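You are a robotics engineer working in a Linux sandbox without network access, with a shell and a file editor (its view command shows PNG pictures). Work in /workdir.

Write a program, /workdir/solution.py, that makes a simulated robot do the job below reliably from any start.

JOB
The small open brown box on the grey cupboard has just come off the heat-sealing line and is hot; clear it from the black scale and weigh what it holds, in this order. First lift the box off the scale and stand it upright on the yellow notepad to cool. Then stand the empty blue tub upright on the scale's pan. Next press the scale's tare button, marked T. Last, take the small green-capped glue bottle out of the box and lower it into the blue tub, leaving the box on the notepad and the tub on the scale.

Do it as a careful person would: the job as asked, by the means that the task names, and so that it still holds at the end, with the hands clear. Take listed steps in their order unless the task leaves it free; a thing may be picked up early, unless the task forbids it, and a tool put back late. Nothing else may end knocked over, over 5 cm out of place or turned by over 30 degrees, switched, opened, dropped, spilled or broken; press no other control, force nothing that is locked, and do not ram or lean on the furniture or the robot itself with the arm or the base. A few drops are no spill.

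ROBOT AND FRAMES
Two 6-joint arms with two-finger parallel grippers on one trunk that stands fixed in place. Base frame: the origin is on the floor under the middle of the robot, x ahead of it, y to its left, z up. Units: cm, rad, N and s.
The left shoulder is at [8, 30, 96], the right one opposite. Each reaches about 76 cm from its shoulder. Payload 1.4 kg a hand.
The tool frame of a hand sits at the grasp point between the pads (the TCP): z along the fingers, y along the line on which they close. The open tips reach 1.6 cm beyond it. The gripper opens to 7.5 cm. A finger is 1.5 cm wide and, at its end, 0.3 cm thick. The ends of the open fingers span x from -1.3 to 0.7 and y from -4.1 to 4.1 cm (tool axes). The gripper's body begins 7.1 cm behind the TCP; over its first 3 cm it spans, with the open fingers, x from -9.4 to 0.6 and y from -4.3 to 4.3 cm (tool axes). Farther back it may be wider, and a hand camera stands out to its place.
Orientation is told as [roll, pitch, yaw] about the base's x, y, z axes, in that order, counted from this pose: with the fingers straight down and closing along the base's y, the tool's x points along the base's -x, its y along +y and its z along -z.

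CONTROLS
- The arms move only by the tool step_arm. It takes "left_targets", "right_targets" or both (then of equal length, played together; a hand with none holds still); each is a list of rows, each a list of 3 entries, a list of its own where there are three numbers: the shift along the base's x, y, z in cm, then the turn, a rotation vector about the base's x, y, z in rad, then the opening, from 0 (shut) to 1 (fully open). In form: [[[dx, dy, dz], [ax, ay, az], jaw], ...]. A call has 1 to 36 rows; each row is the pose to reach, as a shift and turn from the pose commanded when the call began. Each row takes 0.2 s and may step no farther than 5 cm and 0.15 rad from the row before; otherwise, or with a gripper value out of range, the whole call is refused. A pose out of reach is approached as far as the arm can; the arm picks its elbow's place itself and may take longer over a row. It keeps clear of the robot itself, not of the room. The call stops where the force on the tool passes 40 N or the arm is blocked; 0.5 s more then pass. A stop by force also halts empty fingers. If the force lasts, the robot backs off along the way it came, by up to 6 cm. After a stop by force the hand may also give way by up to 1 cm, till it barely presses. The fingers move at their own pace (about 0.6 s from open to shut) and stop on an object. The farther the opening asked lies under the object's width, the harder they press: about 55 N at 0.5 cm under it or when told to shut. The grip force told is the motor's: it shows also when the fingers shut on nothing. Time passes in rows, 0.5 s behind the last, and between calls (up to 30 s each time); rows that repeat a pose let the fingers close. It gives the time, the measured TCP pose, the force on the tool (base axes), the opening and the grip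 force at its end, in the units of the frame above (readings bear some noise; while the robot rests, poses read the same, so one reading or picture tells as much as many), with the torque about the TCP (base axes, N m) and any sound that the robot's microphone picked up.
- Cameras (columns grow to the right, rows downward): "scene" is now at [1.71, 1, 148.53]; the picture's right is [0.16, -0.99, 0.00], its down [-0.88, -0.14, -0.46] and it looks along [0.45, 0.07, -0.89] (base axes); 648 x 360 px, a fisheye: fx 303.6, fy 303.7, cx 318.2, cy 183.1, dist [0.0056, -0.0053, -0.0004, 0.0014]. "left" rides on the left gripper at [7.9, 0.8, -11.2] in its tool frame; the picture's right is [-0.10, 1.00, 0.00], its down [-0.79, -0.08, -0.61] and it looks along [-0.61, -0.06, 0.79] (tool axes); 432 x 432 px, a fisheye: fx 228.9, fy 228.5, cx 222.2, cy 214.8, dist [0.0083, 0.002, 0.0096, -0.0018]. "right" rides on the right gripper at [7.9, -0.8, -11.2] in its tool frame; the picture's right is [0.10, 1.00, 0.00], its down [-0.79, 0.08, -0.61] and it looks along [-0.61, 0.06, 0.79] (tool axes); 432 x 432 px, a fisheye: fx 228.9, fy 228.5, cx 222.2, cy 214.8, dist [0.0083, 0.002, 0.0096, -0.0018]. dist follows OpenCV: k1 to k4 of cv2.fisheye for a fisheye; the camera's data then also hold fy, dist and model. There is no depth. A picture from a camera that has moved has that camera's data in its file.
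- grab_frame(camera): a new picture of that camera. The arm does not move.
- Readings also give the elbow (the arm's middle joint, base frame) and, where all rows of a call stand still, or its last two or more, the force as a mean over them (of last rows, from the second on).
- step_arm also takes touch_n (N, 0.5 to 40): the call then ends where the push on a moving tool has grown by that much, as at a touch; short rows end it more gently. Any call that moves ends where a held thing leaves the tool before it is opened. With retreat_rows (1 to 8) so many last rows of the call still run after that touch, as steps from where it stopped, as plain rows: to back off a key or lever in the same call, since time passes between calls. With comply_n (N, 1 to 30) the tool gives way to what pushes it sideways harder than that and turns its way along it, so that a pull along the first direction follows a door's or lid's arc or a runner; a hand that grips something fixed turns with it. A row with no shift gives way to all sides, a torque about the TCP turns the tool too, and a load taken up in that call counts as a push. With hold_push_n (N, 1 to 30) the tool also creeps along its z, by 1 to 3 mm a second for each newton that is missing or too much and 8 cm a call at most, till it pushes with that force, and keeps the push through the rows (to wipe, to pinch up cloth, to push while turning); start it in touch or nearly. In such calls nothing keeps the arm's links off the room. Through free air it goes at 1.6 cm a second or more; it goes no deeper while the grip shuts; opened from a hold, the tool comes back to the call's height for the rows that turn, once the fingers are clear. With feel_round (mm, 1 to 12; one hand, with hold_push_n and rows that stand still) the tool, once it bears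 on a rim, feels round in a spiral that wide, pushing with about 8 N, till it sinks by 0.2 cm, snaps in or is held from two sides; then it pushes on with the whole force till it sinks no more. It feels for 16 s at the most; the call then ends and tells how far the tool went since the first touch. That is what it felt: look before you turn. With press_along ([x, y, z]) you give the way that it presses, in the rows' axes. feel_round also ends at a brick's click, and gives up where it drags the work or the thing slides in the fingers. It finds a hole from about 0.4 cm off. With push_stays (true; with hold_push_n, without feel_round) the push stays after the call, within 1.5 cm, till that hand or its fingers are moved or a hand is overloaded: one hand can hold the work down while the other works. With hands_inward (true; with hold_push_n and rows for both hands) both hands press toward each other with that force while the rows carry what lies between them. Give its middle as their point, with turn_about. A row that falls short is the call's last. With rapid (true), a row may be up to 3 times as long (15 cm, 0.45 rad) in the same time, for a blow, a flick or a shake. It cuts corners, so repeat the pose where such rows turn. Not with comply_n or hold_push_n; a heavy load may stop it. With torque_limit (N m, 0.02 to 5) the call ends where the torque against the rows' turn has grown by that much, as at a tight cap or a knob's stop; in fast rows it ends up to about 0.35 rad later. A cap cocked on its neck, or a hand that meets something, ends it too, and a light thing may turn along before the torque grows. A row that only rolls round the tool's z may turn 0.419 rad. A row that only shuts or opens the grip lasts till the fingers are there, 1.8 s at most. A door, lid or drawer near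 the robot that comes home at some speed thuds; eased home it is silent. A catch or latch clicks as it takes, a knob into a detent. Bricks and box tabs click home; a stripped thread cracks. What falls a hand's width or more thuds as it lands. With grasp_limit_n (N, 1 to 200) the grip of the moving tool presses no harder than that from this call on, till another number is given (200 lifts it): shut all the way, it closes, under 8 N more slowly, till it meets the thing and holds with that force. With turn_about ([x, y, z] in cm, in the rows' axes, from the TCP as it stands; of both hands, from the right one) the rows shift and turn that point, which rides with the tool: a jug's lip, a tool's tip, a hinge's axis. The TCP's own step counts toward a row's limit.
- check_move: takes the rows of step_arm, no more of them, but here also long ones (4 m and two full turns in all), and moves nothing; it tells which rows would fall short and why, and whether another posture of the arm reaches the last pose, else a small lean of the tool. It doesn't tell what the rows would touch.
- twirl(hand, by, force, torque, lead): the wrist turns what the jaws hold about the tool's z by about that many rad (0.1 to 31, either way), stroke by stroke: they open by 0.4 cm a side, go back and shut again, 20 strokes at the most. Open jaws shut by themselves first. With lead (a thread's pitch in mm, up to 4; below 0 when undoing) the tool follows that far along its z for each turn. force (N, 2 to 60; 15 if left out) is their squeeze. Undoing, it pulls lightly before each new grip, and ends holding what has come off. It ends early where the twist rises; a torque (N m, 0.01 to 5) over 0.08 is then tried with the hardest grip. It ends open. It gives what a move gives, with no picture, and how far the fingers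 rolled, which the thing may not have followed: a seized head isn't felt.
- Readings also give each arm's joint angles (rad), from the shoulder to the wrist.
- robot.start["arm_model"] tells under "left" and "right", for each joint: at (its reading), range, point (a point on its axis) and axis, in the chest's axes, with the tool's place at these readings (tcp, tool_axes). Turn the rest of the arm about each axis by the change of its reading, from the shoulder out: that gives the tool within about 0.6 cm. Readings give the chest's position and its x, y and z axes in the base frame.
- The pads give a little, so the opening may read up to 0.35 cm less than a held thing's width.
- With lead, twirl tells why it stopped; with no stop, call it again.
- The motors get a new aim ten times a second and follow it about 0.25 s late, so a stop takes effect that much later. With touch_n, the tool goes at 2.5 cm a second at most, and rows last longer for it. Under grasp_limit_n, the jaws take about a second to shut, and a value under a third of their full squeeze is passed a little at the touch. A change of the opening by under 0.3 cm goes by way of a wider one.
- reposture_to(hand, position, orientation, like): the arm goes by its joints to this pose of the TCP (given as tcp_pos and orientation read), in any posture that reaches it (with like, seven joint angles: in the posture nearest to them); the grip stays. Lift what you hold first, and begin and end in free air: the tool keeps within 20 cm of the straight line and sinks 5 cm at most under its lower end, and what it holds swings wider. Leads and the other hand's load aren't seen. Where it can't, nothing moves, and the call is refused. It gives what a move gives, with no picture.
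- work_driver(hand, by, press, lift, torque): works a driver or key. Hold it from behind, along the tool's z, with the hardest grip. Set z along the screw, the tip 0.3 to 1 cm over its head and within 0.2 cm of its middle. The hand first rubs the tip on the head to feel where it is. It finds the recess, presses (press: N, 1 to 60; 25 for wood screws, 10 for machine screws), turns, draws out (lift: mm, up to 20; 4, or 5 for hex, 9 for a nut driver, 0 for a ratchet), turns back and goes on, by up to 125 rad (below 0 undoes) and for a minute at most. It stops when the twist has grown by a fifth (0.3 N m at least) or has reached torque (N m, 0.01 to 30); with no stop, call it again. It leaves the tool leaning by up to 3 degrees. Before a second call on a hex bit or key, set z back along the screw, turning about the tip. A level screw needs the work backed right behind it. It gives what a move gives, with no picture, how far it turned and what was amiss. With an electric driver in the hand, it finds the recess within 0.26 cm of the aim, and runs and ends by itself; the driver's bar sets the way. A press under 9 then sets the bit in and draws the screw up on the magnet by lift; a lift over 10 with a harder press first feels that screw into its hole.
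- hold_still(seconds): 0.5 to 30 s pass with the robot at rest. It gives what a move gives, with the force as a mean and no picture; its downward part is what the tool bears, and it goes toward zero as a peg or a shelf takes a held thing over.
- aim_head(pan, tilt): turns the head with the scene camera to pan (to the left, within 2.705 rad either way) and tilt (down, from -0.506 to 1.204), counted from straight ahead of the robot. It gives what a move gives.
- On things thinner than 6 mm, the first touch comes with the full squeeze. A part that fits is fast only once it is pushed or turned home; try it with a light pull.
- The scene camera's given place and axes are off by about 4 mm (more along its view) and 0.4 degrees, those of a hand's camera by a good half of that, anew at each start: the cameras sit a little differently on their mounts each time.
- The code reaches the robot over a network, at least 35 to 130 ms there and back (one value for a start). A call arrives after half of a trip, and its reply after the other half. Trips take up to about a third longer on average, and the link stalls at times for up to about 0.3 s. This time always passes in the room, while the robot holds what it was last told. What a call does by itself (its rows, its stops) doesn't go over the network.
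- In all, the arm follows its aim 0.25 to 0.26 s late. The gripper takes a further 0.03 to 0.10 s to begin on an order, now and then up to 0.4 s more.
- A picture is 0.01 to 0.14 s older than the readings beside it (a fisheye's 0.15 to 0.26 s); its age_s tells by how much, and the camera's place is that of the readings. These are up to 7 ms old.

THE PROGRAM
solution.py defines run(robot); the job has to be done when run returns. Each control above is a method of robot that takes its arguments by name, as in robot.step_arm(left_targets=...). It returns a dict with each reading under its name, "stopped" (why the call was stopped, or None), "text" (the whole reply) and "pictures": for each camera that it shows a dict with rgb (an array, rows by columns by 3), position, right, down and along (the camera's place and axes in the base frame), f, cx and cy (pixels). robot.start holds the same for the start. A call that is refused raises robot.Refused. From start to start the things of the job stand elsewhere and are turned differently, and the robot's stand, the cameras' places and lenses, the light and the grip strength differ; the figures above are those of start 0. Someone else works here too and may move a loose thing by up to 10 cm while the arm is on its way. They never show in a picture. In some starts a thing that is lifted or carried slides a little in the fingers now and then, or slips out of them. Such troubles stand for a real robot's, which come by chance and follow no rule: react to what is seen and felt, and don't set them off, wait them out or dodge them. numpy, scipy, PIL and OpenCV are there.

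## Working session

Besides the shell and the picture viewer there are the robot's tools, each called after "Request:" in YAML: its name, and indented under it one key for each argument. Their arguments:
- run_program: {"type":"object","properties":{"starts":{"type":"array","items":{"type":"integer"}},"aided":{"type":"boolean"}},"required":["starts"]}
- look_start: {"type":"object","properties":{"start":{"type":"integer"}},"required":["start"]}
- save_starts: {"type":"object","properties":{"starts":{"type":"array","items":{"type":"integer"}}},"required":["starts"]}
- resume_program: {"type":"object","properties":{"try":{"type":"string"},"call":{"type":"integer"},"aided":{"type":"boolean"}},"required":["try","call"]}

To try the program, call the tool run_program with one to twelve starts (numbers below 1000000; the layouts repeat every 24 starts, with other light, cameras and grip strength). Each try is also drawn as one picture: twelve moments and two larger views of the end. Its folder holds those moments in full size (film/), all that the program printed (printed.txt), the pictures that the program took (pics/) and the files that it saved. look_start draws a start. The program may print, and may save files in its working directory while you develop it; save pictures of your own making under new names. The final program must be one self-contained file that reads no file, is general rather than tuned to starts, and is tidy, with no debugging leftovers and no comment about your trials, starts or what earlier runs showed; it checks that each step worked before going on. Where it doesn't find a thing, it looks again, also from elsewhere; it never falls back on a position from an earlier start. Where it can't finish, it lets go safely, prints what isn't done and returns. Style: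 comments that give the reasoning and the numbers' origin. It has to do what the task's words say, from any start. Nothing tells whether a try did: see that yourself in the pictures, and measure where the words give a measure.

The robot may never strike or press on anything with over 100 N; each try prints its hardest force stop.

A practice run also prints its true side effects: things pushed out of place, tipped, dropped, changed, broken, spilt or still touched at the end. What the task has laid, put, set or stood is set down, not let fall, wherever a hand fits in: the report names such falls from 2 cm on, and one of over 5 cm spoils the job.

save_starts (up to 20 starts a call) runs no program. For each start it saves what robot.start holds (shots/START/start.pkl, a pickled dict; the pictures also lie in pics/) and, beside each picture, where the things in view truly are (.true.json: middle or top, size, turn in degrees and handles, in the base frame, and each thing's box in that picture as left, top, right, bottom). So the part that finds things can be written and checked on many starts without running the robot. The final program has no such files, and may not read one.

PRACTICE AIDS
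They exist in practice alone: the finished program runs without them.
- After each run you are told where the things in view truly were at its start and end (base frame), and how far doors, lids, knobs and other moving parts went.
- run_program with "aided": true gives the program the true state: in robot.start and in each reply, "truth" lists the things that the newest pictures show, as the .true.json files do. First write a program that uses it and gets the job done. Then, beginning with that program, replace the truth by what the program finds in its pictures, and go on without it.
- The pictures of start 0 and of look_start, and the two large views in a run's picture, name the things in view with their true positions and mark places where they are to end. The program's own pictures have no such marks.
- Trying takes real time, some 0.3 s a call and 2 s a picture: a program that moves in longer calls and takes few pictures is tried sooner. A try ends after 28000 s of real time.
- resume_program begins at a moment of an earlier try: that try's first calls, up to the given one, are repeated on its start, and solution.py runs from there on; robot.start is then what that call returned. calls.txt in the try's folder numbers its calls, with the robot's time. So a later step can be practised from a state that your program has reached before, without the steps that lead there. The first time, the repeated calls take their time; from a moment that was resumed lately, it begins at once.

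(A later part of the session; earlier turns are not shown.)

```bash
cd /workdir; cat src/c_vision*
```

```text
# ------------------------------------------------------------------ seeing

class Body:
    """A pose that pictures may correct, counted from a parent body if it has one.

    spread tells how far it may be off. A tail leads from the point that it turns about to its frame.
    """

    def __init__(self, at, spread=(0,) * 6, parent=None, tail=np.eye(4)):
        self.at, self.prior, self.parent, self.tail = at, at, parent, tail
        self.spread = np.array(spread, float)

    def world(self):
        return (self.parent.world() @ self.at if self.parent else self.at) @ self.tail


class View:
    """One fisheye picture, split into the things' colours."""

    def __init__(self, picture, body):
        self.picture, self.body = picture, body
        self.rgb = picture["rgb"].astype(np.float32)
        self.height, self.width = self.rgb.shape[:2]

    def pixels(self, points):
        at = self.body.world()
        local = (points - at[:3, 3]) @ at[:3, :3]
        off = np.maximum(np.hypot(local[..., 0], local[..., 1]), 1e-9)
        angle = np.arctan2(off, local[..., 2])
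        scale = angle * self.stretch(np.minimum(angle, 1.3)) / off
        p = self.picture
        return np.stack([p["cx"] + p["f"] * scale * local[..., 0],
                         p["cy"] + p["fy"] * scale * local[..., 1]], -1)

    def stretch(self, angle):
        return 1 + sum(k * angle ** (2 * i + 2) for i, k in enumerate(self.picture["dist"]))

    def rays(self, pixels):
        p = self.picture
        flat = (np.asarray(pixels, float) - [p["cx"], p["cy"]]) / [p["f"], p["fy"]]
        size = norm(flat, axis=-1, keepdims=True)
        angle = size / self.stretch(size / self.stretch(size))
        local = np.concatenate([unit(flat) * np.sin(angle), np.cos(angle)], -1)
        return local @ self.body.world()[:3, :3].T

    def eye(self):
        return self.body.world()[:3, 3]

    def on_level(self, pixels, z):
        """Where the pixels' rays meet the height z."""
        rays = self.rays(pixels)
        return self.eye() + rays * (z - self.eye()[2]) / np.minimum(rays[..., 2:], -1e-3)

    def shows(self, pixels, border=3):
        """Inside the frame and the lens's circle, which ends about 1.08 rad off the axis."""
        p = self.picture
        inside = (pixels >= border).all(-1) & (pixels < np.array([self.width, self.height]) - border).all(-1)
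        return inside & (norm(pixels - [p["cx"], p["cy"]], axis=-1) < 1.04 * p["f"] - border)

    @staticmethod
    def sample(image, pixels):
        maps = pixels.astype(np.float32)
        return cv2.remap(image, maps if maps.ndim == 3 else maps[None], None, cv2.INTER_LINEAR)[
            slice(None) if maps.ndim == 3 else 0]

    def split_colours(self, grey):
        """Colours are told as multiples of the cupboard's grey, which takes out light and cast."""
        spots = self.pixels(block(np.arange(54, 88, 1.0), np.arange(-35, 50, 1.0), [TABLE]))
        seen = self.sample(self.rgb, spots)[self.shows(spots)]
        seen = seen[(seen.min(1) > 0.62 * seen.max(1)) & (seen.min(1) > 45) & (seen[:, 2] > 0.85 * seen[:, 0])]
        self.grey = np.median(seen, 0) if len(seen) > 60 else grey
        r, g, b = np.moveaxis(cv2.GaussianBlur(self.rgb, (0, 0), 0.6) / self.grey, -1, 0)
        yellow = (b < 0.8 * g) & (g > 0.85 * r) & (g < 1.15 * r) & (r > 0.45)
        red = (g < 0.5 * r) & (b < 0.55 * r) & (r > 0.12) & (b > 0.7 * g)
        # The notepad's paper and its red binding blend to a brown seam, which is closed.
        pad = cv2.morphologyEx((yellow & (r > 0.8) | red).astype(np.uint8), cv2.MORPH_CLOSE, np.ones((5, 5))) > 0
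        brown = (b < 0.66 * r - 0.01) & (g < 0.9 * r) & (g > 0.5 * r) & (b < 0.85 * g) & ~pad
        masks = {
            "box": brown,
            "tub": (b > 1.6 * g + 0.04) & (b > 1.6 * r + 0.04),
            "pad": pad | yellow,                    # in the shade, paper and card look alike
            "cap": (g > 1.4 * r + 0.03) & (g > 1.02 * b),
            "flask": g > 1.06 * b + 0.02,           # brown glass and a cream label with a green band
            "scale": (np.maximum(np.maximum(r, g), b) < 0.62) & (b > 0.55 * r) & (b < 1.6 * g + 0.04),
            "display": cv2.morphologyEx(((g > 0.55) & (g > 0.97 * b)).astype(np.uint8), cv2.MORPH_CLOSE, np.ones((3, 3))),
        }
        self.masks = {name: mask.astype(np.float32) for name, mask in masks.items()}
        solid = cv2.erode(self.masks["box"] + self.masks["tub"], np.ones((4, 4)))
        self.masks["cover"] = cv2.dilate(solid, np.ones((8, 8)))


def outline_in(view, name, body, screens, margin):
    """The unhidden outline: points of the body's frame, their pixels and outward ways there."""
    at, eye = body.world(), view.eye()
    solid, own_eye, pixel = SHAPES[name], put(inv(at), eye[None])[0], 1 / view.picture["f"]
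    points, out = solid.outline(own_eye, (1.6 if name == "cap" else 2.5) * pixel)
    if not len(points):
        return points, points[:, :2], points[:, :2]
    world = put(at, points)
    pixels = view.pixels(world)
    ways = unit(view.pixels(world + 0.02 * out @ at[:3, :3].T) - pixels)
    keep = view.shows(pixels)
    if name == "scale":                     # its near edges melt into the shadow under the plate
        keep &= out[:, 2] > -0.1
    if name in ("scale", "pad"):            # a container may stand on them before it is found
        keep &= view.sample(view.masks["cover"], pixels) == 0
    if name == "flask":                     # its shape is cut off at the shoulder
        keep &= points[:, 2] < SHOULDER
    if name in TIPS:                        # a fingertip's shape is cut off toward the hand
        keep &= points[:, 2] > -1.5
    else:
        # A face seen at under 14 degrees (the glossy scale: 21) mirrors the room and loses its colour.
        sight = points - own_eye
        normals = solid.normals_seen(own_eye, points - 1.5 * pixel * norm(sight, axis=1)[:, None] * out)
        opening = (normals[:, 2] > 0.9) & (name in CONTAINERS)
        keep &= opening | (-(normals * unit(sight)).sum(1) > (0.36 if name == "scale" else 0.24))
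    for other, screen, vague in screens:
        if screen is not body and keep.any():
            depth = 5 if other in BACKDROPS.get(name, ()) else 1
            local = put(inv(screen.world()), np.vstack([eye, eye + depth * (world[keep] - eye)]))
            keep[keep] = ~other.hides(local[0], local[1:], margin + vague * (view.body.parent is None))
    return points[keep], pixels[keep], ways[keep]


def find_edges(view, name, pixels, ways, reach):
    """How far along each way the thing's colour ends (px), and whether it does within reach."""
    steps = np.arange(-reach - 5, reach + 5.01, 0.5)
    line = pixels[:, None] + ways[:, None] * steps[None, :, None]
    total = np.cumsum(view.sample(view.masks[name], line), 1)
    drop = (2 * total[:, 9:-10] - total[:, 3:-16] - total[:, 15:-4]) / 6
    drop *= view.shows(line[:, 9:-10], 2)
    best = 9 + np.argmax(drop - 0.3 * np.abs(steps[9:-10]) / reach, 1)
    rows = np.arange(len(pixels))[:, None]
    found = drop[rows[:, 0], best - 9] > 0.55
    # The colour mask is blurred; the edge itself lies where the colour changes fastest.
    colours = view.sample(view.rgb, line)[rows, best[:, None] + np.arange(-6, 8)]
    contrast = colours[:, :3].mean(1) - colours[:, -3:].mean(1)
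    slope = np.maximum(-np.diff((colours * contrast[:, None]).sum(2), axis=1), 0)[:, 2:-2] ** 2 + 1e-6
    return steps[best] + 0.25 + slope @ np.arange(-2, 2.1, 0.5) / slope.sum(1), found


def fit(sights, bodies, screens, reaches):
    """Moves the bodies, within their spreads, until the outlines lie on the pictures' edges.

    sights lists (view, shape name, body). Returns for each sight the number of outline points in
    view and the share of them that lie on an edge.
    """
    free = [(body, k) for body in bodies for k in range(6) if body.spread[k]]
    spreads = np.array([body.spread[k] for body, k in free])
    for reach in reaches:
        matches, scores = [], []
        for view, name, body in sights:
            points, pixels, ways = outline_in(view, name, body, screens, 0.15 + 0.03 * reach)
            if len(points) < 4:
                scores.append((0, 0.0))
                continue
            offsets, found = find_edges(view, name, pixels, ways, reach)
            scores.append((len(points), np.mean(found & (np.abs(offsets) < 1.5))))
            matches.append((view, body, points[found], (pixels + ways * offsets[:, None])[found], ways[found]))

        def misses():
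            return np.concatenate([np.zeros(0)] + [
                ((view.pixels(put(body.world(), points)) - edges) * ways).sum(1)
                for view, body, points, edges, ways in matches])

        for _ in range(2):
            now, slopes = misses(), []
            for body, k in free:
                kept, body.at = body.at, nudged(body.at, 1e-4 * np.eye(6)[k])
                slopes.append((misses() - now) / 1e-4)
                body.at = kept
            slopes = np.array(slopes).T * spreads
            # Neighbouring points share their errors, so each counts as if 1.5 px uncertain.
            weights = 1 / (1 + (now / (0.3 * reach)) ** 2) ** 2 / 1.5 ** 2
            strayed = np.array([change_between(body.prior, body.at)[k] for body, k in free]) / spreads
            steps = spreads * np.linalg.solve(slopes.T @ (slopes * weights[:, None]) + np.eye(len(free)),
                                              -slopes.T @ (weights * now) - strayed)
            for body in bodies:
                change = np.zeros(6)
                change[[k for b, k in free if b is body]] = [s for s, (b, k) in zip(steps, free) if b is body]
                body.at = nudged(body.at, change)
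    return scores
```

```bash
cd /workdir; cat src/d_arm*
```

```text
# ------------------------------------------------------------------ the arms
# Lengths from robot.start["arm_model"]: the arm swings about x = 6, y = +-30, and its shoulder lies
# 2 cm farther out at z = 96. The wrist's three axes: pitch, 7.4 cm on a sideways bend, and roll.

UPPER_ARM, FOREARM, FOREARM_SET = 26.4, 25.22, 0.24
WRIST_DROP, WRIST_IN_TOOL = 7.4, np.array([-4.4, 0.0, -16.63])
SPAN_PLANNED, SPAN_MOST = 51.0, 51.35       # shoulder to wrist; the straight arm has 51.6
FULL_GAP = 7.5
STRAIGHT_DOWN = np.diag([-1.0, 1.0, -1.0])
ZEROS_OFF = rad([0.7, 2.5, 3, 3, 1.6, 2])   # how far the joints' zeros may be off
LOOK_OFF = np.array([0.5] * 3 + [0.009] * 3)    # and a hand's pose as a picture shows it
Posture = namedtuple("Posture", "span joint fold flex bend roll")

# A finger is a wedge with a straight lower edge (tool x = 0.7), here with its inner face at y = 0.
FINGER = np.vstack([block([0.7, -0.7], [0, 0.3], [1.5]), block([0.7, -7.0], [0, 2.4], [-5.4]),
                    block([0.7, -9.4], [0, 2.4], [-7.1])])
FINGERTIP = np.array([0.5, 0, 1.55])       # lowest point of the shut fingers when they lean
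FINGER_POINTS = along_edges(FINGER, [(0, 2)] + [(k, k + 4) for k in range(8)], 0.4)
PALM = block([0.7, -9.4], [-5, 5], [-7.1, -10])
MOTOR = block([-1.2, -7.6], [-3.2, 3.2], [-10, -20])
CAMERA = block([5.8, 8.8], [-2, 2], [-10, -13])
BODY_POINTS = np.vstack([along_edges(part, [(a, a ^ bit) for a in range(8) for bit in (1, 2, 4) if a & bit], 1.5)
                         for part in (PALM, MOTOR, CAMERA)] + [np.linspace([-2, 0, -11.5], [6, 0, -11.5], 8)])
HAND_SOLIDS = [Solid(PALM), Solid(MOTOR), Solid(block([-2, 9], [-1.5, 1.5], [-10, -13]))]
FINGER_SOLIDS = {side: Solid(FINGER * [1, side, 1]) for side in (1, -1)}


def hand_points(gap):
    finger = FINGER_POINTS + [0, gap / 2, 0]
    return np.vstack([finger, finger * [1, -1, 1], BODY_POINTS])


def leaning(pitch, yaw):
    """Tool axes with level jaws, the fingers raised by pitch from straight down toward yaw."""
    pitch, yaw = np.broadcast_arrays(pitch, yaw)
    return turn(yaw[..., None] * UP) @ turn(pitch[..., None] * [0, -1.0, 0]) @ STRAIGHT_DOWN


def between(a, b, share):
    return nudged(a, share * change_between(a, b))


def dense(path, step=1.0):
    """The poses on the straight ways through path, at most step cm or step / 15 rad apart."""
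    out = [path[0]]
    for a, b in zip(path, path[1:]):
        change = change_between(a, b)
        count = int(max(norm(change[:3]), 15 * norm(change[3:])) / step) + 1
        out += [between(a, b, (k + 1) / count) for k in range(count)]
    return np.array(out)


class Arm:
    """One arm. Poses are true ones: the motors' reading times the error that the cameras found.

    Most of that error acts as if the joints' zeros were off. Learned as such, it is also known
    for postures that no picture has shown yet.
    """

    def __init__(self, name):
        self.name, self.side = name, 1 if name == "left" else -1
        self.axle = np.array([6.0, 30.0 * self.side, 96.0])
        self.read, self.aimed, self.elbow = np.eye(4), np.eye(4), np.zeros(3)
        self.gap, self.jaw, self.sag = FULL_GAP, FULL_GAP, np.zeros(3)
        self.error, self.rest, self.mount = np.eye(4), np.eye(4), np.eye(4)
        self.zeros, self.evidence = np.zeros(6), np.c_[np.diag(1 / ZEROS_OFF), np.zeros(6)]

    def note(self, reply):
        axes = Rotation.from_euler("xyz", reply[self.name + "_orientation"]).as_matrix()
        self.read = pose(reply[self.name + "_tcp_pos"], axes @ STRAIGHT_DOWN)
        self.gap = reply[self.name + "_finger_gap"]
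        self.elbow = np.array(reply[self.name + "_elbow"])
        self.error = self.error_at(self.at())

    def at(self):
        return self.read @ self.error

    def known(self):
        return len(self.evidence) > 6

    def twists(self, tool):
        """How the tool shifts and turns with each of the six joints."""
        posture, read = self.posture(tool), tool @ inv(self.error)
        out = unit((posture.joint - self.axle) * [1, 1, 0])
        across, shoulder = np.cross(UP, out), self.axle + 2 * out
        elbow = shoulder + UPPER_ARM * turn(-across * posture.fold / 2) @ unit(posture.joint - shoulder)
        wrist, along = put(read, WRIST_IN_TOOL[None])[0], read[:3, 2]
        axes = np.array([UP, across, across, across, unit(np.cross(across, along)), along])
        points = np.array([self.axle, shoulder, elbow, posture.joint, wrist, wrist])
        return np.c_[np.cross(axes, read[:3, 3] - points), axes].T

    def error_at(self, tool):
        return inv(tool) @ nudged(tool, self.twists(tool) @ self.zeros) @ self.rest

    def reading_for(self, tool):
        return tool @ inv(self.error_at(tool))

    def turn_toward(self, tool):
        """The turn of the aim that gives the tool these axes, although its load makes it sag."""
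        return change_between(self.aimed, self.reading_for(tool))[3:] - tool[:3, :3] @ self.sag

    def correct(self, true, sure):
        """Takes over where a picture shows the tool; a sure picture also tells about the zeros."""
        if sure:
            rows = np.c_[self.twists(true), change_between(self.read, true)] / LOOK_OFF[:, None]
            self.evidence = np.vstack([self.evidence, rows])
            self.zeros = np.linalg.lstsq(self.evidence[:, :6], self.evidence[:, 6], rcond=None)[0]
        self.error, self.rest = inv(self.read) @ true, np.eye(4)
        self.rest = inv(self.error_at(true)) @ self.error

    def lag(self):
        """How far the tool is from its aim, as a shift and a turn."""
        return change_between(self.aimed, self.read)

    def posture(self, tools):
        """For tool poses: the span, the first wrist joint's place, and the last four joints' angles."""
        tools = tools @ inv(self.error)
        x, z = tools[..., :3, 0], tools[..., :3, 2]
        wrist = tools[..., :3, 3] + tools[..., :3, :3] @ WRIST_IN_TOOL
        level = (wrist - self.axle) * [1, 1, 0]
        out = unit(level)
        pitch = np.arctan2((z * out).sum(-1), -z[..., 2])
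        bend = np.arcsin(np.clip(np.cross(out, z)[..., 2], -1, 1))
        sin, cos = np.sin(pitch)[..., None], np.cos(pitch)[..., None]
        unrolled = -cos * out - sin * UP
        roll = np.arctan2((np.cross(unrolled, x) * z).sum(-1), (unrolled * x).sum(-1))
        joint = wrist - WRIST_DROP * (sin * out - cos * UP)
        far, high = norm(level, axis=-1) - 2 - WRIST_DROP * sin[..., 0], joint[..., 2] - 96
        span = np.hypot(far, high)
        fold = 2 * np.arccos(np.minimum(span / (UPPER_ARM + FOREARM), 1))     # the links are about equal
        forearm = np.arctan2(high, far) - fold / 2
        return Posture(span, joint, fold, np.pi / 2 - pitch + forearm - FOREARM_SET, bend, roll)

    def strain(self, tools, longest=SPAN_PLANNED):
        """A price for tool poses: it grows as the arm straightens, and is endless out of reach."""
        span, _, _, flex, bend, roll = self.posture(tools)
        # The wrist's joints end at 1.54, 1.54 and 2.06 rad.
        fine = (span < longest) & (span > 14) & (np.abs(flex) < 1.45) & (np.abs(bend) < 1.25) & (np.abs(roll) < 1.95)
        price = 0.15 * np.maximum(span - 47, 0) ** 2 + 12 * np.maximum(span - 50.4, 0) + 0.4 * bend ** 2
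        return np.where(fine, price, np.inf)

    def screens(self, hand):
        """The parts of this arm that can hide things, with the hand at the given body."""
        joint = self.posture(self.at()).joint
        wrist = put(self.at(), WRIST_IN_TOOL[None])[0]
        stout, still = block(*[[-3.8, 3.8]] * 3), Body(np.eye(4))
        links = [([8, 30 * self.side, 96], self.elbow), (self.elbow, joint), (joint, wrist)]
        return ([(Solid(stout + a, stout + b), still, 1.5) for a, b in links]
                + [(solid, hand, 1.5) for solid in HAND_SOLIDS]
                + [(solid, Body(pose([0, side * self.gap / 2, 0]), parent=hand), 0.5)
                   for side, solid in FINGER_SOLIDS.items()])
```

```bash
cd /workdir; cat src/e_plan*
```

```text
# ------------------------------------------------------------------ planning
# A world is a dict of the things' poses. A grip is the tool's pose in the thing's frame.

ROOM = 0.4                  # least planned distance of the hand from anything; looks are good to 0.2
WAY_ROOM = 3.3              # and what hand and load should keep from things on a level stretch
RELAY_PRICE = 6.0           # setting a thing down on the way, against the prices of strain
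Way = namedtuple("Way", "price poses")
Grips = namedtuple("Grips", "poses gaps prices")
Move = namedtuple("Move", "price arm grip gap goal")


def clearance(world, points, skip=()):
    """Least distance of each set of points from the cupboard's top and the things."""
    least = points[..., 2].min(-1) - TABLE
    for name, at in world.items():
        if name not in skip:
            least = np.minimum(least, gap_to(name, put(inv(at), points)).min(-1))
    return least


def margin_on(support, support_at, name, at):
    """How far a thing's foot stays inside the notepad or the scale's pan."""
    feet = put(inv(support_at) @ at, FEET[name])
    if support == "scale":
        return -outside(feet - [PAN_MIDDLE, 0, 0], PAN_SIZE).max(-1)
    return -outside(feet, PAD_SIZE[:2]).max(-1)


def holder_of(world, at):
    """The container that the bottle's foot is in at this pose, if any."""
    for name in CONTAINERS.keys() & world.keys():
        c, local = CONTAINERS[name], (inv(world[name]) @ at)[:3, 3]
        if outside(local, c.rim) < 0 and -2.5 < local[2] < c.height:
            return name
    return None


def wall_grips(name):
    """Pinches of a container's wall from above, the fingers leaning along the wall.

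    Box and tub are wider than the jaws. The flatter the fingers lie, the farther the arm reaches,
    but the less deep the inner one gets behind the wall that it has to pass over.
    """
    c, found = CONTAINERS[name], []
    points = np.vstack([hand_points(c.pinch), hand_points(c.wall + 2 * ROOM + 0.1)])
    for axis in (0, 1):
        # A jolt throws the bottle across the pinched wall: over the box's length it would fall flat.
        lengthwise = name == "box" and axis == 0
        slant = np.arctan((c.rim[axis] - c.foot[axis]) / 2 / c.height)
        for out in (np.eye(3)[axis], -np.eye(3)[axis]):
            up = UP * np.cos(slant) + out * np.sin(slant)
            rim = out * (c.rim[axis] - c.wall) / 2 + UP * c.height
            for ahead in (np.cross(out, UP), np.cross(UP, out)):
                for pitch in rad(np.arange(40, 81, 4)):
                    z = ahead * np.sin(pitch) - up * np.cos(pitch)
                    x = -ahead * np.cos(pitch) - up * np.sin(pitch)
                    for along in np.arange(0.5, 2.2 - c.rim[1 - axis] / 2, -1.0):
                        depths = np.arange(2.0, -0.3, -0.2)
                        grips = pose(rim + ahead * along - up * depths[:, None], np.array([x, np.cross(z, x), z]).T)
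                        free = gap_to(name, put(grips, points)).min(-1) > ROOM
                        if free.any():
                            k = np.argmax(free)
                            lever = np.hypot(along, c.rim[axis] / 2)
                            shallow = 0.9 * (2.0 - depths[k]) ** 2 + 8 * max(0.6 - depths[k], 0)
                            found.append((grips[k], c.pinch, shallow + 0.15 * lever + 8 * lengthwise))
    return Grips(*map(np.array, zip(*found)))


def cap_grips(world):
    """Grips of the standing bottle's cap, each with the bite and opening that leave most room."""
    # Along the box's length the fingers can lie flattest, and there each degree counts for reach.
    leans = [*itertools.product(range(44, 73, 4), range(0, 360, 10)), *itertools.product(range(57, 72, 2), (-5, 0, 5))]
    axes = leaning(*(rad(leans) + [lean_of(world["bottle"]), 0]).T)
    axes = axes[(axes[:, :, 2] @ world["bottle"][:3, :3].T)[:, 0] > -0.05]
    best = Grips(np.zeros((len(axes), 4, 4)), np.zeros(len(axes)), np.full(len(axes), np.inf))
    for bite in (1.9, 1.6, 1.3, 1.05, 0.85):
        # The fingers' lower edge crosses the cap's axis that far down; the tips pass it by half as much.
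        grips = pose(UP * (BOTTLE_HEIGHT - bite) - axes @ [0.7, 0, 1.45 - bite / 2], axes)
        for gap in (5.0, 4.2, 3.8, 3.4):
            span = np.linspace([0.7, -gap / 2, 1.0], [0.7, gap / 2, 1.0], 16)      # no wall may get between the jaws
            room = clearance(world, put(world["bottle"] @ grips, np.vstack([hand_points(gap), span])), ("bottle",))
            room = np.minimum(room, (gap - CAP_WIDTH) / 2)
            prices = np.where(room > 0.15, 4 * np.maximum(0.9 - room, 0) ** 2 + 3 * (1.9 - bite) ** 2, np.inf)
            better = prices < best.prices - 0.01
            best.poses[better], best.gaps[better], best.prices[better] = grips[better], gap, prices[better]
    return only(best, np.isfinite(best.prices))


def only(grips, which):
    return Grips(*(part[which] for part in grips))


WALL_GRIPS = {name: wall_grips(name) for name in CONTAINERS}


def free_grips(world, name):
    """The grips of a thing for which its surroundings leave room."""
    if name == "bottle":
        return cap_grips(world)
    grips = WALL_GRIPS[name]
    room = clearance(world, put(world[name] @ grips.poses, hand_points(CONTAINERS[name].pinch)), (name,))
    return only(grips._replace(prices=grips.prices + 2 * np.maximum(0.9 - room, 0)), room > ROOM)


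def is_tipped(at):
    return at[..., 2, 2] < np.cos(rad(20))


def way_out(arm, at, grips, holder=None, share=1.0):
    """Tool poses with the thing lifted that share of the way free of where it stands.

    holder is (name, pose) of the container that it stands in. Rising costs reach, so the bottle is
    also drawn back as far as the walls allow and, if that is not enough, tilted toward the arm.
    A tipped one starts its way turned upright, so high that the flatter fingers clear the rim.
    """
    if holder is None:
        return shifted(at @ grips, 2.0 * share * UP)
    c, frame = CONTAINERS[holder[0]], holder[1]
    inside = inv(frame) @ at
    righted = standing(inside[..., 0, 3], 0, np.maximum(inside[..., 2, 3], 4.5), yaw_of(inside))
    inside = np.where(is_tipped(inside)[..., None, None], righted, inside)
    foot, tools = inside[..., :3, 3], inside @ grips
    back = -unit(tools[..., :3, 2] * [1, 1, 0])
    room = c.foot / 2 - c.wall - BOTTLE_WIDTH / 2 - 1.2 - foot[..., :2] * np.sign(back[..., :2])
    way = np.clip((room / np.maximum(np.abs(back[..., :2]), 1e-6)).min(-1), 0, 3.2)
    shift = back * way[..., None] + UP * (c.height + 1.4 - foot[..., 2:])
    # Each degree of tipping shortens the span by about 0.45 cm.
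    tip = rad(np.clip((arm.posture(frame @ shifted(tools, shift)).span - 48.5) / 0.45, 0, 26))
    pivot = (foot + share * shift) * [1, 1, 0] + UP * c.height
    axes = turn(np.cross(UP, back) * share * tip[..., None])
    return frame @ pose(pivot, axes) @ shifted(tools, share * shift - pivot)


def visit_prices(arm, places, grips, holder=None):
    """[place, grip]: the strain of standing a thing there, or of taking it from there."""
    at = places[:, None]
    if holder:
        holder = (holder[0], np.broadcast_to(holder[1], places.shape)[:, None])
    return np.maximum(arm.strain(at @ grips), arm.strain(way_out(arm, at, grips, holder)))


def spread_over(at, xs, ys, z, yaws):
    x, y, yaw = [a.ravel() for a in np.meshgrid(xs, ys, yaws)]
    return standing(*at[:3, 3], yaw_of(at)) @ standing(x, y, z, yaw)


TURNS = rad(np.arange(0, 360, 10))
HALF_TURN = standing(0, 0, 0, np.pi)


def in_tub(tub):
    """Places for the bottle along the tub's middle line, and their prices."""
    places = spread_over(tub, [0, -1.4, 1.4, -2.7, 2.7], [0], TUB.floor, TURNS)
    return places, 0.12 * norm(places[:, :2, 3] - tub[:2, 3], axis=1) ** 2


def on_pan(scale, yaws):
    return spread_over(scale, [PAN_MIDDLE], [0], SCALE_SIZE[2], yaws)


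def on_pad(pad, least):
    """Places for the box on the notepad, with their margins to its edge."""
    places = spread_over(pad, np.arange(-12, 12.1, 1.2), np.arange(-7.2, 7.3, 1.2), PAD_SIZE[2], TURNS)
    margins = margin_on("pad", pad, "box", places)
    return places[margins > least], margins[margins > least]


def bottle_prices(arms, world, boxes, tubs, slack=0.0):
    """[box, tub]: what the bottle's move would cost with box and tub standing so, the box slack cm farther off."""
    inside = inv(world["box"]) @ world["bottle"]
    if not is_tipped(inside):
        # The grips face along the box's +x, so each box is looked at from its nearer end.
        inside, boxes = pose([0, 0, BOX.floor]), np.where(boxes[:, :1, :1] < 0, boxes @ HALF_TURN, boxes)
    box = standing(0, 0, TABLE, -yaw_of(inside))
    grips = cap_grips({"box": box, "bottle": box @ inside})
    if holder_of(world, world["bottle"]) != "box" or not len(grips.poses):
        return np.zeros((len(boxes), len(tubs)))
    best, take, give = np.inf, np.inf, np.inf
    for arm in arms:
        far = shifted(boxes, -slack * homeward(arm, boxes))
        taking = grips.prices + visit_prices(arm, far @ inside, grips.poses, ("box", far))
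        giving = np.array([(visit_prices(arm, places, grips.poses, ("tub", tub)) + prices[:, None]).min(0)
                           for tub in tubs for places, prices in [in_tub(tub)]])
        best = np.minimum(best, (taking[:, None] + giving[None]).min(2))
        take, give = np.minimum(take, taking.min(1)), np.minimum(give, giving.min(1))
    return np.minimum(best, take[:, None] + np.minimum(give, 5.0) + RELAY_PRICE)


def goals_for(arms, world, name):
    """Where a thing may end, with prices that take the later steps into account."""
    if name == "bottle":
        return in_tub(world["tub"])
    if name == "tub":
        places = on_pan(world["scale"], TURNS)
        return places, (np.minimum(bottle_prices(arms, world, world["box"][None], places)[0], 20)
                        + np.maximum(1.3 - margin_on("scale", world["scale"], name, places), 0))
    places, margins = on_pad(world["pad"], 0.6)
    later = bottle_prices(arms, world, places, on_pan(world["scale"], TURNS[:18:3]), 0.7).min(1)
    return places, (np.minimum(later, 40) + 0.25 * np.maximum(4.0 - margins, 0) ** 2
                    + 0.1 * norm(places[:, :2, 3] - world["pad"][:2, 3], axis=1))


def bare_spots(world, name, yaws, room):
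    """Places on the cupboard between scale and notepad, well back from its front edge."""
    scale, pad = world["scale"][:3, 3], world["pad"][:3, 3]
    xs, ys = scale[0] + np.arange(-8, 12, 2.0), np.arange(min(pad[1], scale[1]) - 6, max(pad[1], scale[1]) + 16, 2.0)
    places = spread_over(standing(0, 0, TABLE), xs, ys, 0, yaws)
    feet = put(places, FEET[name]) + 0.3 * UP
    free = np.all([gap_to(other, put(inv(at), feet * [1, 1, 0] + UP * at[2, 3])).min(-1) > room
                   for other, at in world.items() if other not in (name, "bottle")], axis=0)
    return places[free & (feet[..., 0].min(1) > scale[0] - SCALE_SIZE[0] / 2)]


def relays_for(arms, world, name, goals):
    """Places where a thing can wait for a new grip, priced by the move that is left from there."""
    if name == "bottle":
        on_paper = spread_over(world["pad"], np.arange(-12, 12.1, 2.0), np.arange(-8, 8.1, 2.0), PAD_SIZE[2], [0])
        places = np.vstack([bare_spots(world, name, [0], 2.5), pose(on_paper[:, :3, 3])])
        others = {other: world[other] for other in CONTAINERS}
        room = clearance(others, put(shifted(places, 6 * UP), FEET[name]))
        # Should it topple, it had better not do so near the cupboard's front edge.
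        front = np.maximum(world["scale"][0, 3] - 3 - places[:, 0, 3], 0)
        keep = (room > 4) & (front < 7)
        places, extra = places[keep], (0.25 * np.maximum(7 - room, 0) + 0.15 * front)[keep]
        grips, holder = cap_grips({"bottle": standing(0, 0, TABLE)}), ("tub", world["tub"])
    else:
        places = bare_spots(world, name, TURNS, 1.5)
        extra = np.full(len(places), 2.0)
        if name == "box":
            # A hot box waits where it is anyway, or on the paper, rather than on the bare top.
            turned = spread_over(world["scale"], PAN_MIDDLE + np.array([-1.0, 0]), [-1.5, 0, 1.5], SCALE_SIZE[2], TURNS)
            turned = turned[margin_on("scale", world["scale"], name, turned) > -1.0]
            on_paper, margins = on_pad(world["pad"], -2.0)
            places = np.vstack([places, turned, on_paper])
            extra = np.r_[extra + 2, np.zeros(len(turned)), 0.3 * np.maximum(1.5 - margins, 0) ** 2]
        grips, holder = only(WALL_GRIPS[name], WALL_GRIPS[name].prices < 2.0), None
    onward = np.full(len(places), np.inf)
    worth = np.argsort(goals[1])[:600]
    for arm in arms:
        rest = grips.prices + (visit_prices(arm, goals[0][worth], grips.poses, holder) + goals[1][worth, None]).min(0)
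        usable = np.isfinite(rest)
        if usable.any() and len(places):
            onward = np.minimum(onward, (visit_prices(arm, places, grips.poses[usable]) + rest[usable]).min(1))
    prices = onward + extra + RELAY_PRICE
    places, prices = places[np.isfinite(prices)], prices[np.isfinite(prices)]
    yaws = TURNS if name == "bottle" else [0]
    return (places[:, None] @ standing(0, 0, 0, yaws)).reshape(-1, 4, 4), np.repeat(prices, len(yaws))


def holder_at(world, name, at):
    holder = holder_of(world, at) if name == "bottle" else None
    return holder and (holder, world[holder])


def support_of(world, name, at):
    """The thing that something would stand in or on, or None for the bare cupboard."""
    under = [other for other, size in (("pad", PAD_SIZE), ("scale", SCALE_SIZE))
             if outside((inv(world[other]) @ at)[:3, 3], size[:2]) < 0]
    return (holder_at(world, name, at) or under or [None])[0]


def homeward(arm, at):
    return unit((arm.axle - at[..., :3, 3]) * [1, 1, 0])


def free_way(arm, world, start, end, gap, load=np.zeros((0, 3)), skip=()):
    """The best arch in reach from start to end, or None.

    A moving arm sags by up to 2 cm, so level stretches that leave less than WAY_ROOM are dear,
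    while rising and sinking beside a thing is not. Drawing in toward the shoulder buys height.
    """
    points = np.vstack([hand_points(gap)[::3], load[::2]])
    least = min(0.6, *(clearance(world, put(np.array([start, end]), points), skip) - 0.15))

    def length(a, b):
        return 0.03 * norm((a - b)[:3, 3])

    def stretch(at):
        return 1.5 * max(arm.posture(at).span - 49.5, 0) ** 2

    def price(a, b):
        path = dense([a, b], 1.5)
        if not np.isfinite(arm.strain(path[1:], SPAN_MOST)).all():
            return np.inf
        spots = put(path, points)
        room, level = clearance(world, spots, skip), norm(np.diff(spots[..., :2], axis=0), axis=-1).max(1)
        tight = np.maximum(WAY_ROOM - (room[1:] + room[:-1]) / 2, 0)
        return 0.1 * tight ** 2 @ level + length(a, b) if room.min() > least else np.inf

    steps = sorted({(rise, draw) for rise in (0, 1.5, 3, 5, 8, 12) for draw in (0, 0.4 * rise, 0.4 * rise + 6)})
    ups, downs = ([shifted(at, rise * UP + draw * homeward(arm, at)) for rise, draw in steps] for at in (start, end))
    legs = np.add.outer([0] + [price(start, up) + stretch(up) for up in ups[1:]],
                        [0] + [price(down, end) + stretch(down) for down in downs[1:]])
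    bounds, best = legs + [[length(up, down) for down in downs] for up in ups], Way(np.inf, None)
    for i, k in zip(*np.unravel_index(np.argsort(bounds, axis=None), bounds.shape)):
        if bounds[i, k] >= best.price:
            break
        way = Way(legs[i, k] + price(ups[i], downs[k]), [ups[i]] * bool(i) + [downs[k]] * bool(k) + [end])
        best = way if way.price < best.price else best
    return best if best.poses else None


def riders(world, name):
    """A thing and what it holds."""
    return (name, "bottle") if "bottle" in world and holder_of(world, world["bottle"]) == name else (name,)


def carrying_way(arm, world, name, start, grip, goal):
    """From the tool pose start to just over the goal, with the thing in hand."""
    skip = riders(world, name)
    if clearance(world, put(goal @ grip, hand_points(4.0)), skip) < 0.2:
        return None
    end = way_out(arm, goal, grip, holder_at(world, name, goal))
    return free_way(arm, world, start, end, 3.0, put(inv(grip), SKINS[name]), skip)


def plan_move(arms, world, name, takers, grip=None):
    """The cheapest move of a thing toward its goal by one of the takers; grip is given once it is held."""
    goals, held = goals_for(arms, world, name), grip is not None
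    start, source = world[name], holder_at(world, name, world[name])
    grips = Grips(grip[None], np.zeros(1), np.zeros(1)) if held else free_grips(world, name)
    best = Move(np.inf, None, None, None, None)

    def try_places(places, prices, holder=None):
        nonlocal best
        for arm in takers:
            taking = grips.prices + (0 if held else visit_prices(arm, start[None], grips.poses, source)[0])
            usable = only(grips._replace(prices=taking), np.isfinite(taking))
            if not len(usable.poses) or not len(places):
                continue
            totals, found = usable.prices + prices[:, None] + visit_prices(arm, places, usable.poses, holder), 0
            for k in np.argsort(totals.min(1))[:16]:
                g = np.argmin(totals[k])
                if totals[k, g] >= best.price or found == 3:
                    break
                lifted = start @ grip if held else way_out(arm, start, usable.poses[g], source)
                way = carrying_way(arm, world, name, lifted, usable.poses[g], places[k])
                found += bool(way)
                if way and totals[k, g] + way.price < best.price:
                    best = Move(totals[k, g] + way.price, arm, usable.poses[g], usable.gaps[g], places[k])

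    try_places(*goals, ("tub", world["tub"]) if name == "bottle" else None)
    if best.price > goals[1].min() + RELAY_PRICE:
        try_places(*relays_for(arms, world, name, goals))
    return best if best.arm else None


def plan_press(arms, world):
    """The arm, and its tool's pose in the scale's frame, for a steep fingertip on the T key."""
    pitch, yaw = [a.ravel() for a in np.meshgrid(rad(np.arange(20, 61, 5)), rad(np.arange(-60, 61, 10)))]
    axes = leaning(pitch, yaw)
    grips = pose(BUTTON - axes @ FINGERTIP, axes)
    tools = world["scale"] @ grips
    room = clearance(world, put(tools, hand_points(0.0)), ("scale",))
    prices = np.array([arm.strain(shifted(tools, 3 * UP)) for arm in arms])
    prices += (pitch - rad(30)) ** 2 + 0.3 * yaw ** 2 + np.maximum(3 - room, 0) ** 2
    side, k = np.unravel_index(np.argmin(prices), prices.shape)
    return arms[side], grips[k]
```

```bash
cd /workdir; cat src/f_eyes*
```

```text
# ------------------------------------------------------------------ finding the things

THINGS = ("scale", "pad", "box", "tub", "bottle")
HAND_UNKNOWN = np.array([1.5] * 3 + [0.08] * 3)     # the motors' readings are off by up to 2 cm and 5 degrees
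HAND_KNOWN = np.array([0.5] * 3 + [0.015] * 3)      # and that error changes by so much with the posture
IN_HAND = [0.2] * 3 + [0.02, 0.035, 0.02]  # a pinched thing swings most easily about the line of the jaws


def levels_under(world, points):
    """Height of the cupboard, notepad or scale under each point."""
    z = np.full(points.shape[:-1], TABLE)
    for name, size in (("pad", PAD_SIZE), ("scale", SCALE_SIZE)):
        if name in world:
            z[outside(put(inv(world[name]), points), size[:2]) < 0] = TABLE + size[2]
    return z


def at_rest(world, name, at):
    """A body for a thing that nobody holds: it stands flat on what is under its middle.

    Only where a higher edge props up one side of a container does the picture have to tell its lean.
    """
    if name in ("pad", "scale"):
        return Body(standing(*at[:2, 3], TABLE, yaw_of(at)), [1, 1, 0, 0, 0, 0.1])
    level = levels_under(world, at[None, :3, 3])[0]
    if name == "bottle":
        # A round thing has no yaw; its frame is laid along its container, away from the robot.
        holder, yaw = holder_of(world, at), 0.0
        if holder:
            along, across, _ = put(inv(world[holder]) @ at, CAP_MIDDLE)[0]
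            if holder == "box" and abs(across) > 1.3:       # only a tipped one has its cap so near a wall
                tipped = world["box"] @ standing(along, 0, 0, np.sign(across) * np.pi / 2) @ TIPPED
                return Body(tipped, [0.5, 0.5, 0.05, 0, 0, 0])
            level = world[holder][2, 3] + CONTAINERS[holder].floor
            yaw = (yaw_of(world[holder]) + np.pi / 2) % np.pi - np.pi / 2
        return Body(standing(*at[:2, 3], level, yaw), [0.5, 0.5, 0.05, 0, 0, 0])
    step = levels_under(world, put(at, 0.9 * FEET[name])).max() - level
    lean = 0.003 + 0.06 * step
    return Body(standing(*at[:2, 3], level + step / 2, yaw_of(at)), [1, 1, 0.05, lean, lean, 0.1])


def probes_of(name):
    """Points just inside a thing's outline, which must all show its colour."""
    if name in ("pad", "scale"):
        length, width, height = PAD_SIZE if name == "pad" else SCALE_SIZE
        return block(np.linspace(-1, 1, 7) * (length / 2 - 1), np.linspace(-1, 1, 5) * (width / 2 - 1), [height])
    if name == "bottle":
        return np.vstack([disc(CAP_WIDTH - 1, BOTTLE_HEIGHT - down)[::3] for down in (0.1, 0.8)])
    c = CONTAINERS[name]
    return np.vstack([block(np.linspace(-1, 1, 5) * (size[0] / 2 - 0.8), [0.6 - size[1] / 2, size[1] / 2 - 0.6], [z])
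                      for size, z in ((c.foot, 0.8), (c.foot, c.height / 2), (c.rim, c.height - 0.5))])


def likely_places(views, world, name, arm_screens):
    """The places all over the cupboard's top that suit a thing's colour best."""
    step = 1.0 if name == "bottle" else 2.0
    spots = block(np.arange(44, 94, step), np.arange(-48, 66, step), [0])
    yaws = np.zeros(1) if name == "bottle" else rad(np.arange(-90, 90, 15))
    z = levels_under({} if name in ("pad", "scale") else world, spots)
    places = standing(spots[:, :1], spots[:, 1:2], z[:, None], yaws).reshape(-1, 4, 4)
    points, scores = put(places, probes_of(name)), 0
    for view in views:
        # What lies behind an arm or a container speaks neither for nor against a place.
        evidence = np.maximum(view.masks["box"], view.masks["tub"]) * (name != "bottle") - 1
        evidence[view.masks[PARTS[name][0]] > 0] = 1
        for solid, body, _ in arm_screens:
            corners = view.pixels(put(body.world(), solid.corners))
            if view.body.parent is None or body.parent is view.body.parent:
                cv2.fillConvexPoly(evidence, cv2.convexHull(corners.astype(np.int32)), 0)
        pixels = view.pixels(points)
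        scores = scores + (view.sample(evidence, pixels) * view.shows(pixels)).mean(1)
    found = []
    while len(found) < 5 and scores.max() > 0.1:
        best = places[np.argmax(scores)]
        found.append(best)
        scores[(norm(places[:, :2, 3] - best[:2, 3], axis=1) < 2.1)
               & (np.abs(np.sin(yaw_of(places) - yaw_of(best))) < 0.3)] = 0
    return found


class Scene:
    """The pictures of one moment, and the poses of hands and things that explain them."""

    def __init__(self, arms, world, pictures, grey, held):
        self.hands = {arm.name: Body(arm.at(), (HAND_KNOWN if arm.known() else HAND_UNKNOWN) * (arm.name in pictures))
                      for arm in arms}
        self.arm_screens = [screen for arm in arms for screen in arm.screens(self.hands[arm.name])]
        self.views = []
        for camera, p in pictures.items():
            at = camera_pose(p)
            arm = next((arm for arm in arms if arm.name == camera), None)
            self.views.append(View(p, Body(arm.mount @ inv(arm.read) @ at, parent=self.hands[camera]) if arm else Body(at)))
            self.views[-1].split_colours(grey.get(camera, grey.get("scene")))
            grey[camera] = self.views[-1].grey
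        self.bodies = {name: at_rest(world, name, at) for name, at in world.items()}
        if len(pictures) > 1:
            # Where a hand's picture disagrees, it is mostly the hand that is off, not the things.
            for body in self.bodies.values():
                body.spread *= [0.15, 0.15, 1, 1, 1, 0.15]
        self.carried = []
        if held:
            self.carried = [held.name]
            self.bodies[held.name] = Body(np.eye(4), IN_HAND, self.hands[held.arm.name], inv(held.grip))
            if holder_of(world, world["bottle"]) == held.name:
                self.carried.append("bottle")
                inside = inv(world[held.name]) @ world["bottle"]
                self.bodies["bottle"] = Body(inside, [0.5, 0.5, 0, 0, 0, 0], self.bodies[held.name])

    def world(self):
        return {name: body.world() for name, body in self.bodies.items()}

    def screens(self):
        """Containers hide with their walls only, so that the cap shows through the opening."""
        return self.arm_screens + [(solid, body, 0) for name, body in self.bodies.items() for solid in SCREENS[name]]

    def adjust(self, names, reaches=(12, 9, 6, 4, 3, 3), hands=True):
        """Fits these things; tells for each in how many points it should show, and the share that does."""
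        if not names:
            return {}
        wanted = [(name, k, part) for name in names for k in range(len(self.views)) for part in PARTS[name]]
        sights = [(self.views[k], part, self.bodies[name]) for name, k, part in wanted]
        free = [self.bodies[name] for name in names] + list(self.hands.values()) * hands
        for body in free:
            body.at = body.prior
        counts = {name: np.zeros((len(self.views), 2)) for name in names}
        for (name, k, _), (count, share) in zip(wanted, fit(sights, free, self.screens(), reaches)):
            counts[name][k] += count, count * share
        return {name: np.c_[c[:, 0], c[:, 1] / np.maximum(c[:, 0], 1)] for name, c in counts.items()}

    def search(self, name, share):
        """Looks for a thing all over the top. A place counts if more than this share of its outline shows."""
        world, kept, most = self.world(), self.bodies.get(name), 0
        views = self.views[:1] if name == "scale" else self.views
        for place in ([kept.prior] if kept else []) + likely_places(views, world, name, self.arm_screens):
            for reaches in ((12, 9, 6, 4), (9, 6, 4), (6, 4, 3)):
                self.bodies[name] = at_rest(world, name, place)
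                score = self.adjust([name], reaches, hands=False)[name][:len(views)]
                place = self.bodies[name].at
            if seen(score) and surplus(score, share) > most:
                kept, most = self.bodies[name], surplus(score, share)
        self.bodies.pop(name, None)
        if kept:
            self.bodies[name] = kept
        return most > 0

    def restart(self, body, starts, names, least):
        """Fits a body from each of these starts, and goes on from the best if its surplus is over least."""
        best = body.prior
        for body.prior in starts:
            self.adjust(names, (25, 20, 16, 12, 9, 6, 4, 3), hands=body in self.hands.values())
            body.prior = body.at
            scores = self.adjust(names, (4, 3), hands=body in self.hands.values())
            total = sum(surplus(score, 0.6) for score in scores.values())
            if total > least:
                best, least = body.at, total
        body.prior = best

    def explain(self):
        """Fits everything and searches what is not where it was. Returns the things seen and missed."""
        for name in THINGS:
            if name not in self.bodies:
                self.search(name, 0.65)
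        if "bottle" not in self.bodies and "box" in self.bodies:        # the task says that it is in there
            self.bodies["bottle"] = at_rest(self.world(), "bottle", self.bodies["box"].at)
        for hand in self.hands.values():
            if hand.spread[0] > HAND_KNOWN[0]:
                leans = itertools.product((0, 0.06, -0.06), repeat=2)
                self.restart(hand, [hand.prior @ pose(axes=turn([0, *lean])) for lean in leans], list(self.bodies), 0)
        scores = self.adjust(list(self.bodies))
        for name in self.carried[:1]:
            # It may have sunk in the fingers or swung about the pinch. Only a much better fit counts,
            # since a sliver of outline suits almost any pose.
            if surplus(scores[name], 0.7) < 0:
                body, slides = self.bodies[name], itertools.product((0, 0.15, -0.15, 0.3, -0.3, 0.5, -0.5), (0, 0.7))
                starts = [pose(-sunk * body.tail[:3, 2], turn([0, swing, 0])) for swing, sunk in slides]
                self.restart(body, starts, [name], max(surplus(scores[name], 0.6), 0) + 15)
                scores = self.adjust(list(self.bodies))
        # From low down the glossy scale mirrors the window, so only the head's view can speak against it.
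        against = {name: scores[name][:1 if name == "scale" else 2] for name in THINGS
                   if name in scores and name not in self.carried}
        doubted, missed = [name for name in against if surplus(against[name], 0.7) < -3], set()
        if doubted:
            self.adjust([name for name in scores if name not in doubted])
            for name in doubted:
                before = self.bodies[name].at = self.bodies[name].prior
                if self.search(name, 0.82 if len(self.views) > 1 else 0.7):
                    self.take_along(name, before)
                elif amiss(against[name]):
                    missed.add(name)
            scores.update(self.adjust([name for name in scores if name not in missed]))
        self.scores = scores
        return {name for name in scores if seen(scores[name])} - missed, missed

    def take_along(self, name, before):
        """A container that was moved has most likely taken its content along."""
        world, now = self.world(), self.bodies[name].at
        if "bottle" in world and "bottle" not in self.carried and holder_of({name: before}, world["bottle"]):
            self.bodies["bottle"] = at_rest(world, "bottle", now @ inv(before) @ world["bottle"])


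def surplus(score, share):
    """How many more points of an outline lie on an edge than this share of those in view.

    score holds, for each view, the outline's points in view and the share that lie on an edge.
    """
    return score[:, 0] @ (score[:, 1] - share)


def seen(score):
    plain = (score[:, 0] >= 16) & (score[:, 1] > 0.85)
    return plain.any() or (score[:, 0].sum() >= 8 and surplus(score, 0.6) > 0)


def amiss(score):
    return score[:, 0].sum() >= 12 and surplus(score, 0.33) < 0 and not seen(score)


def camera_pose(picture):
    return pose(picture["position"], np.array([picture["right"], picture["down"], picture["along"]]).T)


def mount_of(arm, picture):
    """A hand's camera sits about 2 mm off its given place; the fingertips in its picture tell how."""
    view = View(picture, Body(inv(arm.read) @ camera_pose(picture), [0.25] * 3 + [0.004] * 3))
    light, view.masks, sights = cv2.GaussianBlur(view.rgb.mean(2), (0, 0), 0.7), {}, []
    for name, side in TIPS.items():
        column, row = view.pixels(np.array([0, side * arm.gap / 2, 1.0])).astype(int)
        around = light[row - 15:row + 15, column - 15:column + 15]
        view.masks[name] = (light < np.percentile(around, [8, 70]).mean()).astype(np.float32)
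        sights.append((view, name, Body(pose([0, side * arm.gap / 2, 0]))))
    scores = fit(sights, [view.body], [], (9, 6, 4, 3, 3))
    return view.body.at @ inv(view.body.prior) if min(share for _, share in scores) > 0.7 else None


def lettering_width(view, scale):
    """How wide the text on the scale's display is, or None if the display is not in plain view."""
    y, x = np.meshgrid(np.arange(-4.3, 4.3, 0.05), np.arange(-2.2, 2.2, 0.05))
    pixels = view.pixels(put(scale, DISPLAY + np.stack([x, y, 0 * x], -1)))
    patch = view.sample(view.rgb[..., 1], pixels).astype(np.uint8)
    lit = cv2.threshold(patch, 0, 1, cv2.THRESH_OTSU)[1]
    blobs = cv2.findContours(lit, cv2.RETR_EXTERNAL, cv2.CHAIN_APPROX_SIMPLE)[0]
    panel = cv2.convexHull(max(blobs, key=cv2.contourArea)) if blobs else np.zeros((1, 1, 2), np.int32)
    if not 0.85 < cv2.contourArea(panel) * 0.05 ** 2 / np.prod(DISPLAY_SIZE) < 1.2:
        return None
    inner = cv2.erode(cv2.fillConvexPoly(0 * lit, panel, 1), np.ones((9, 9)))
    ink = y[0, (inner > lit).sum(0) > 3]
    return np.ptp(ink) if len(ink) else None
```

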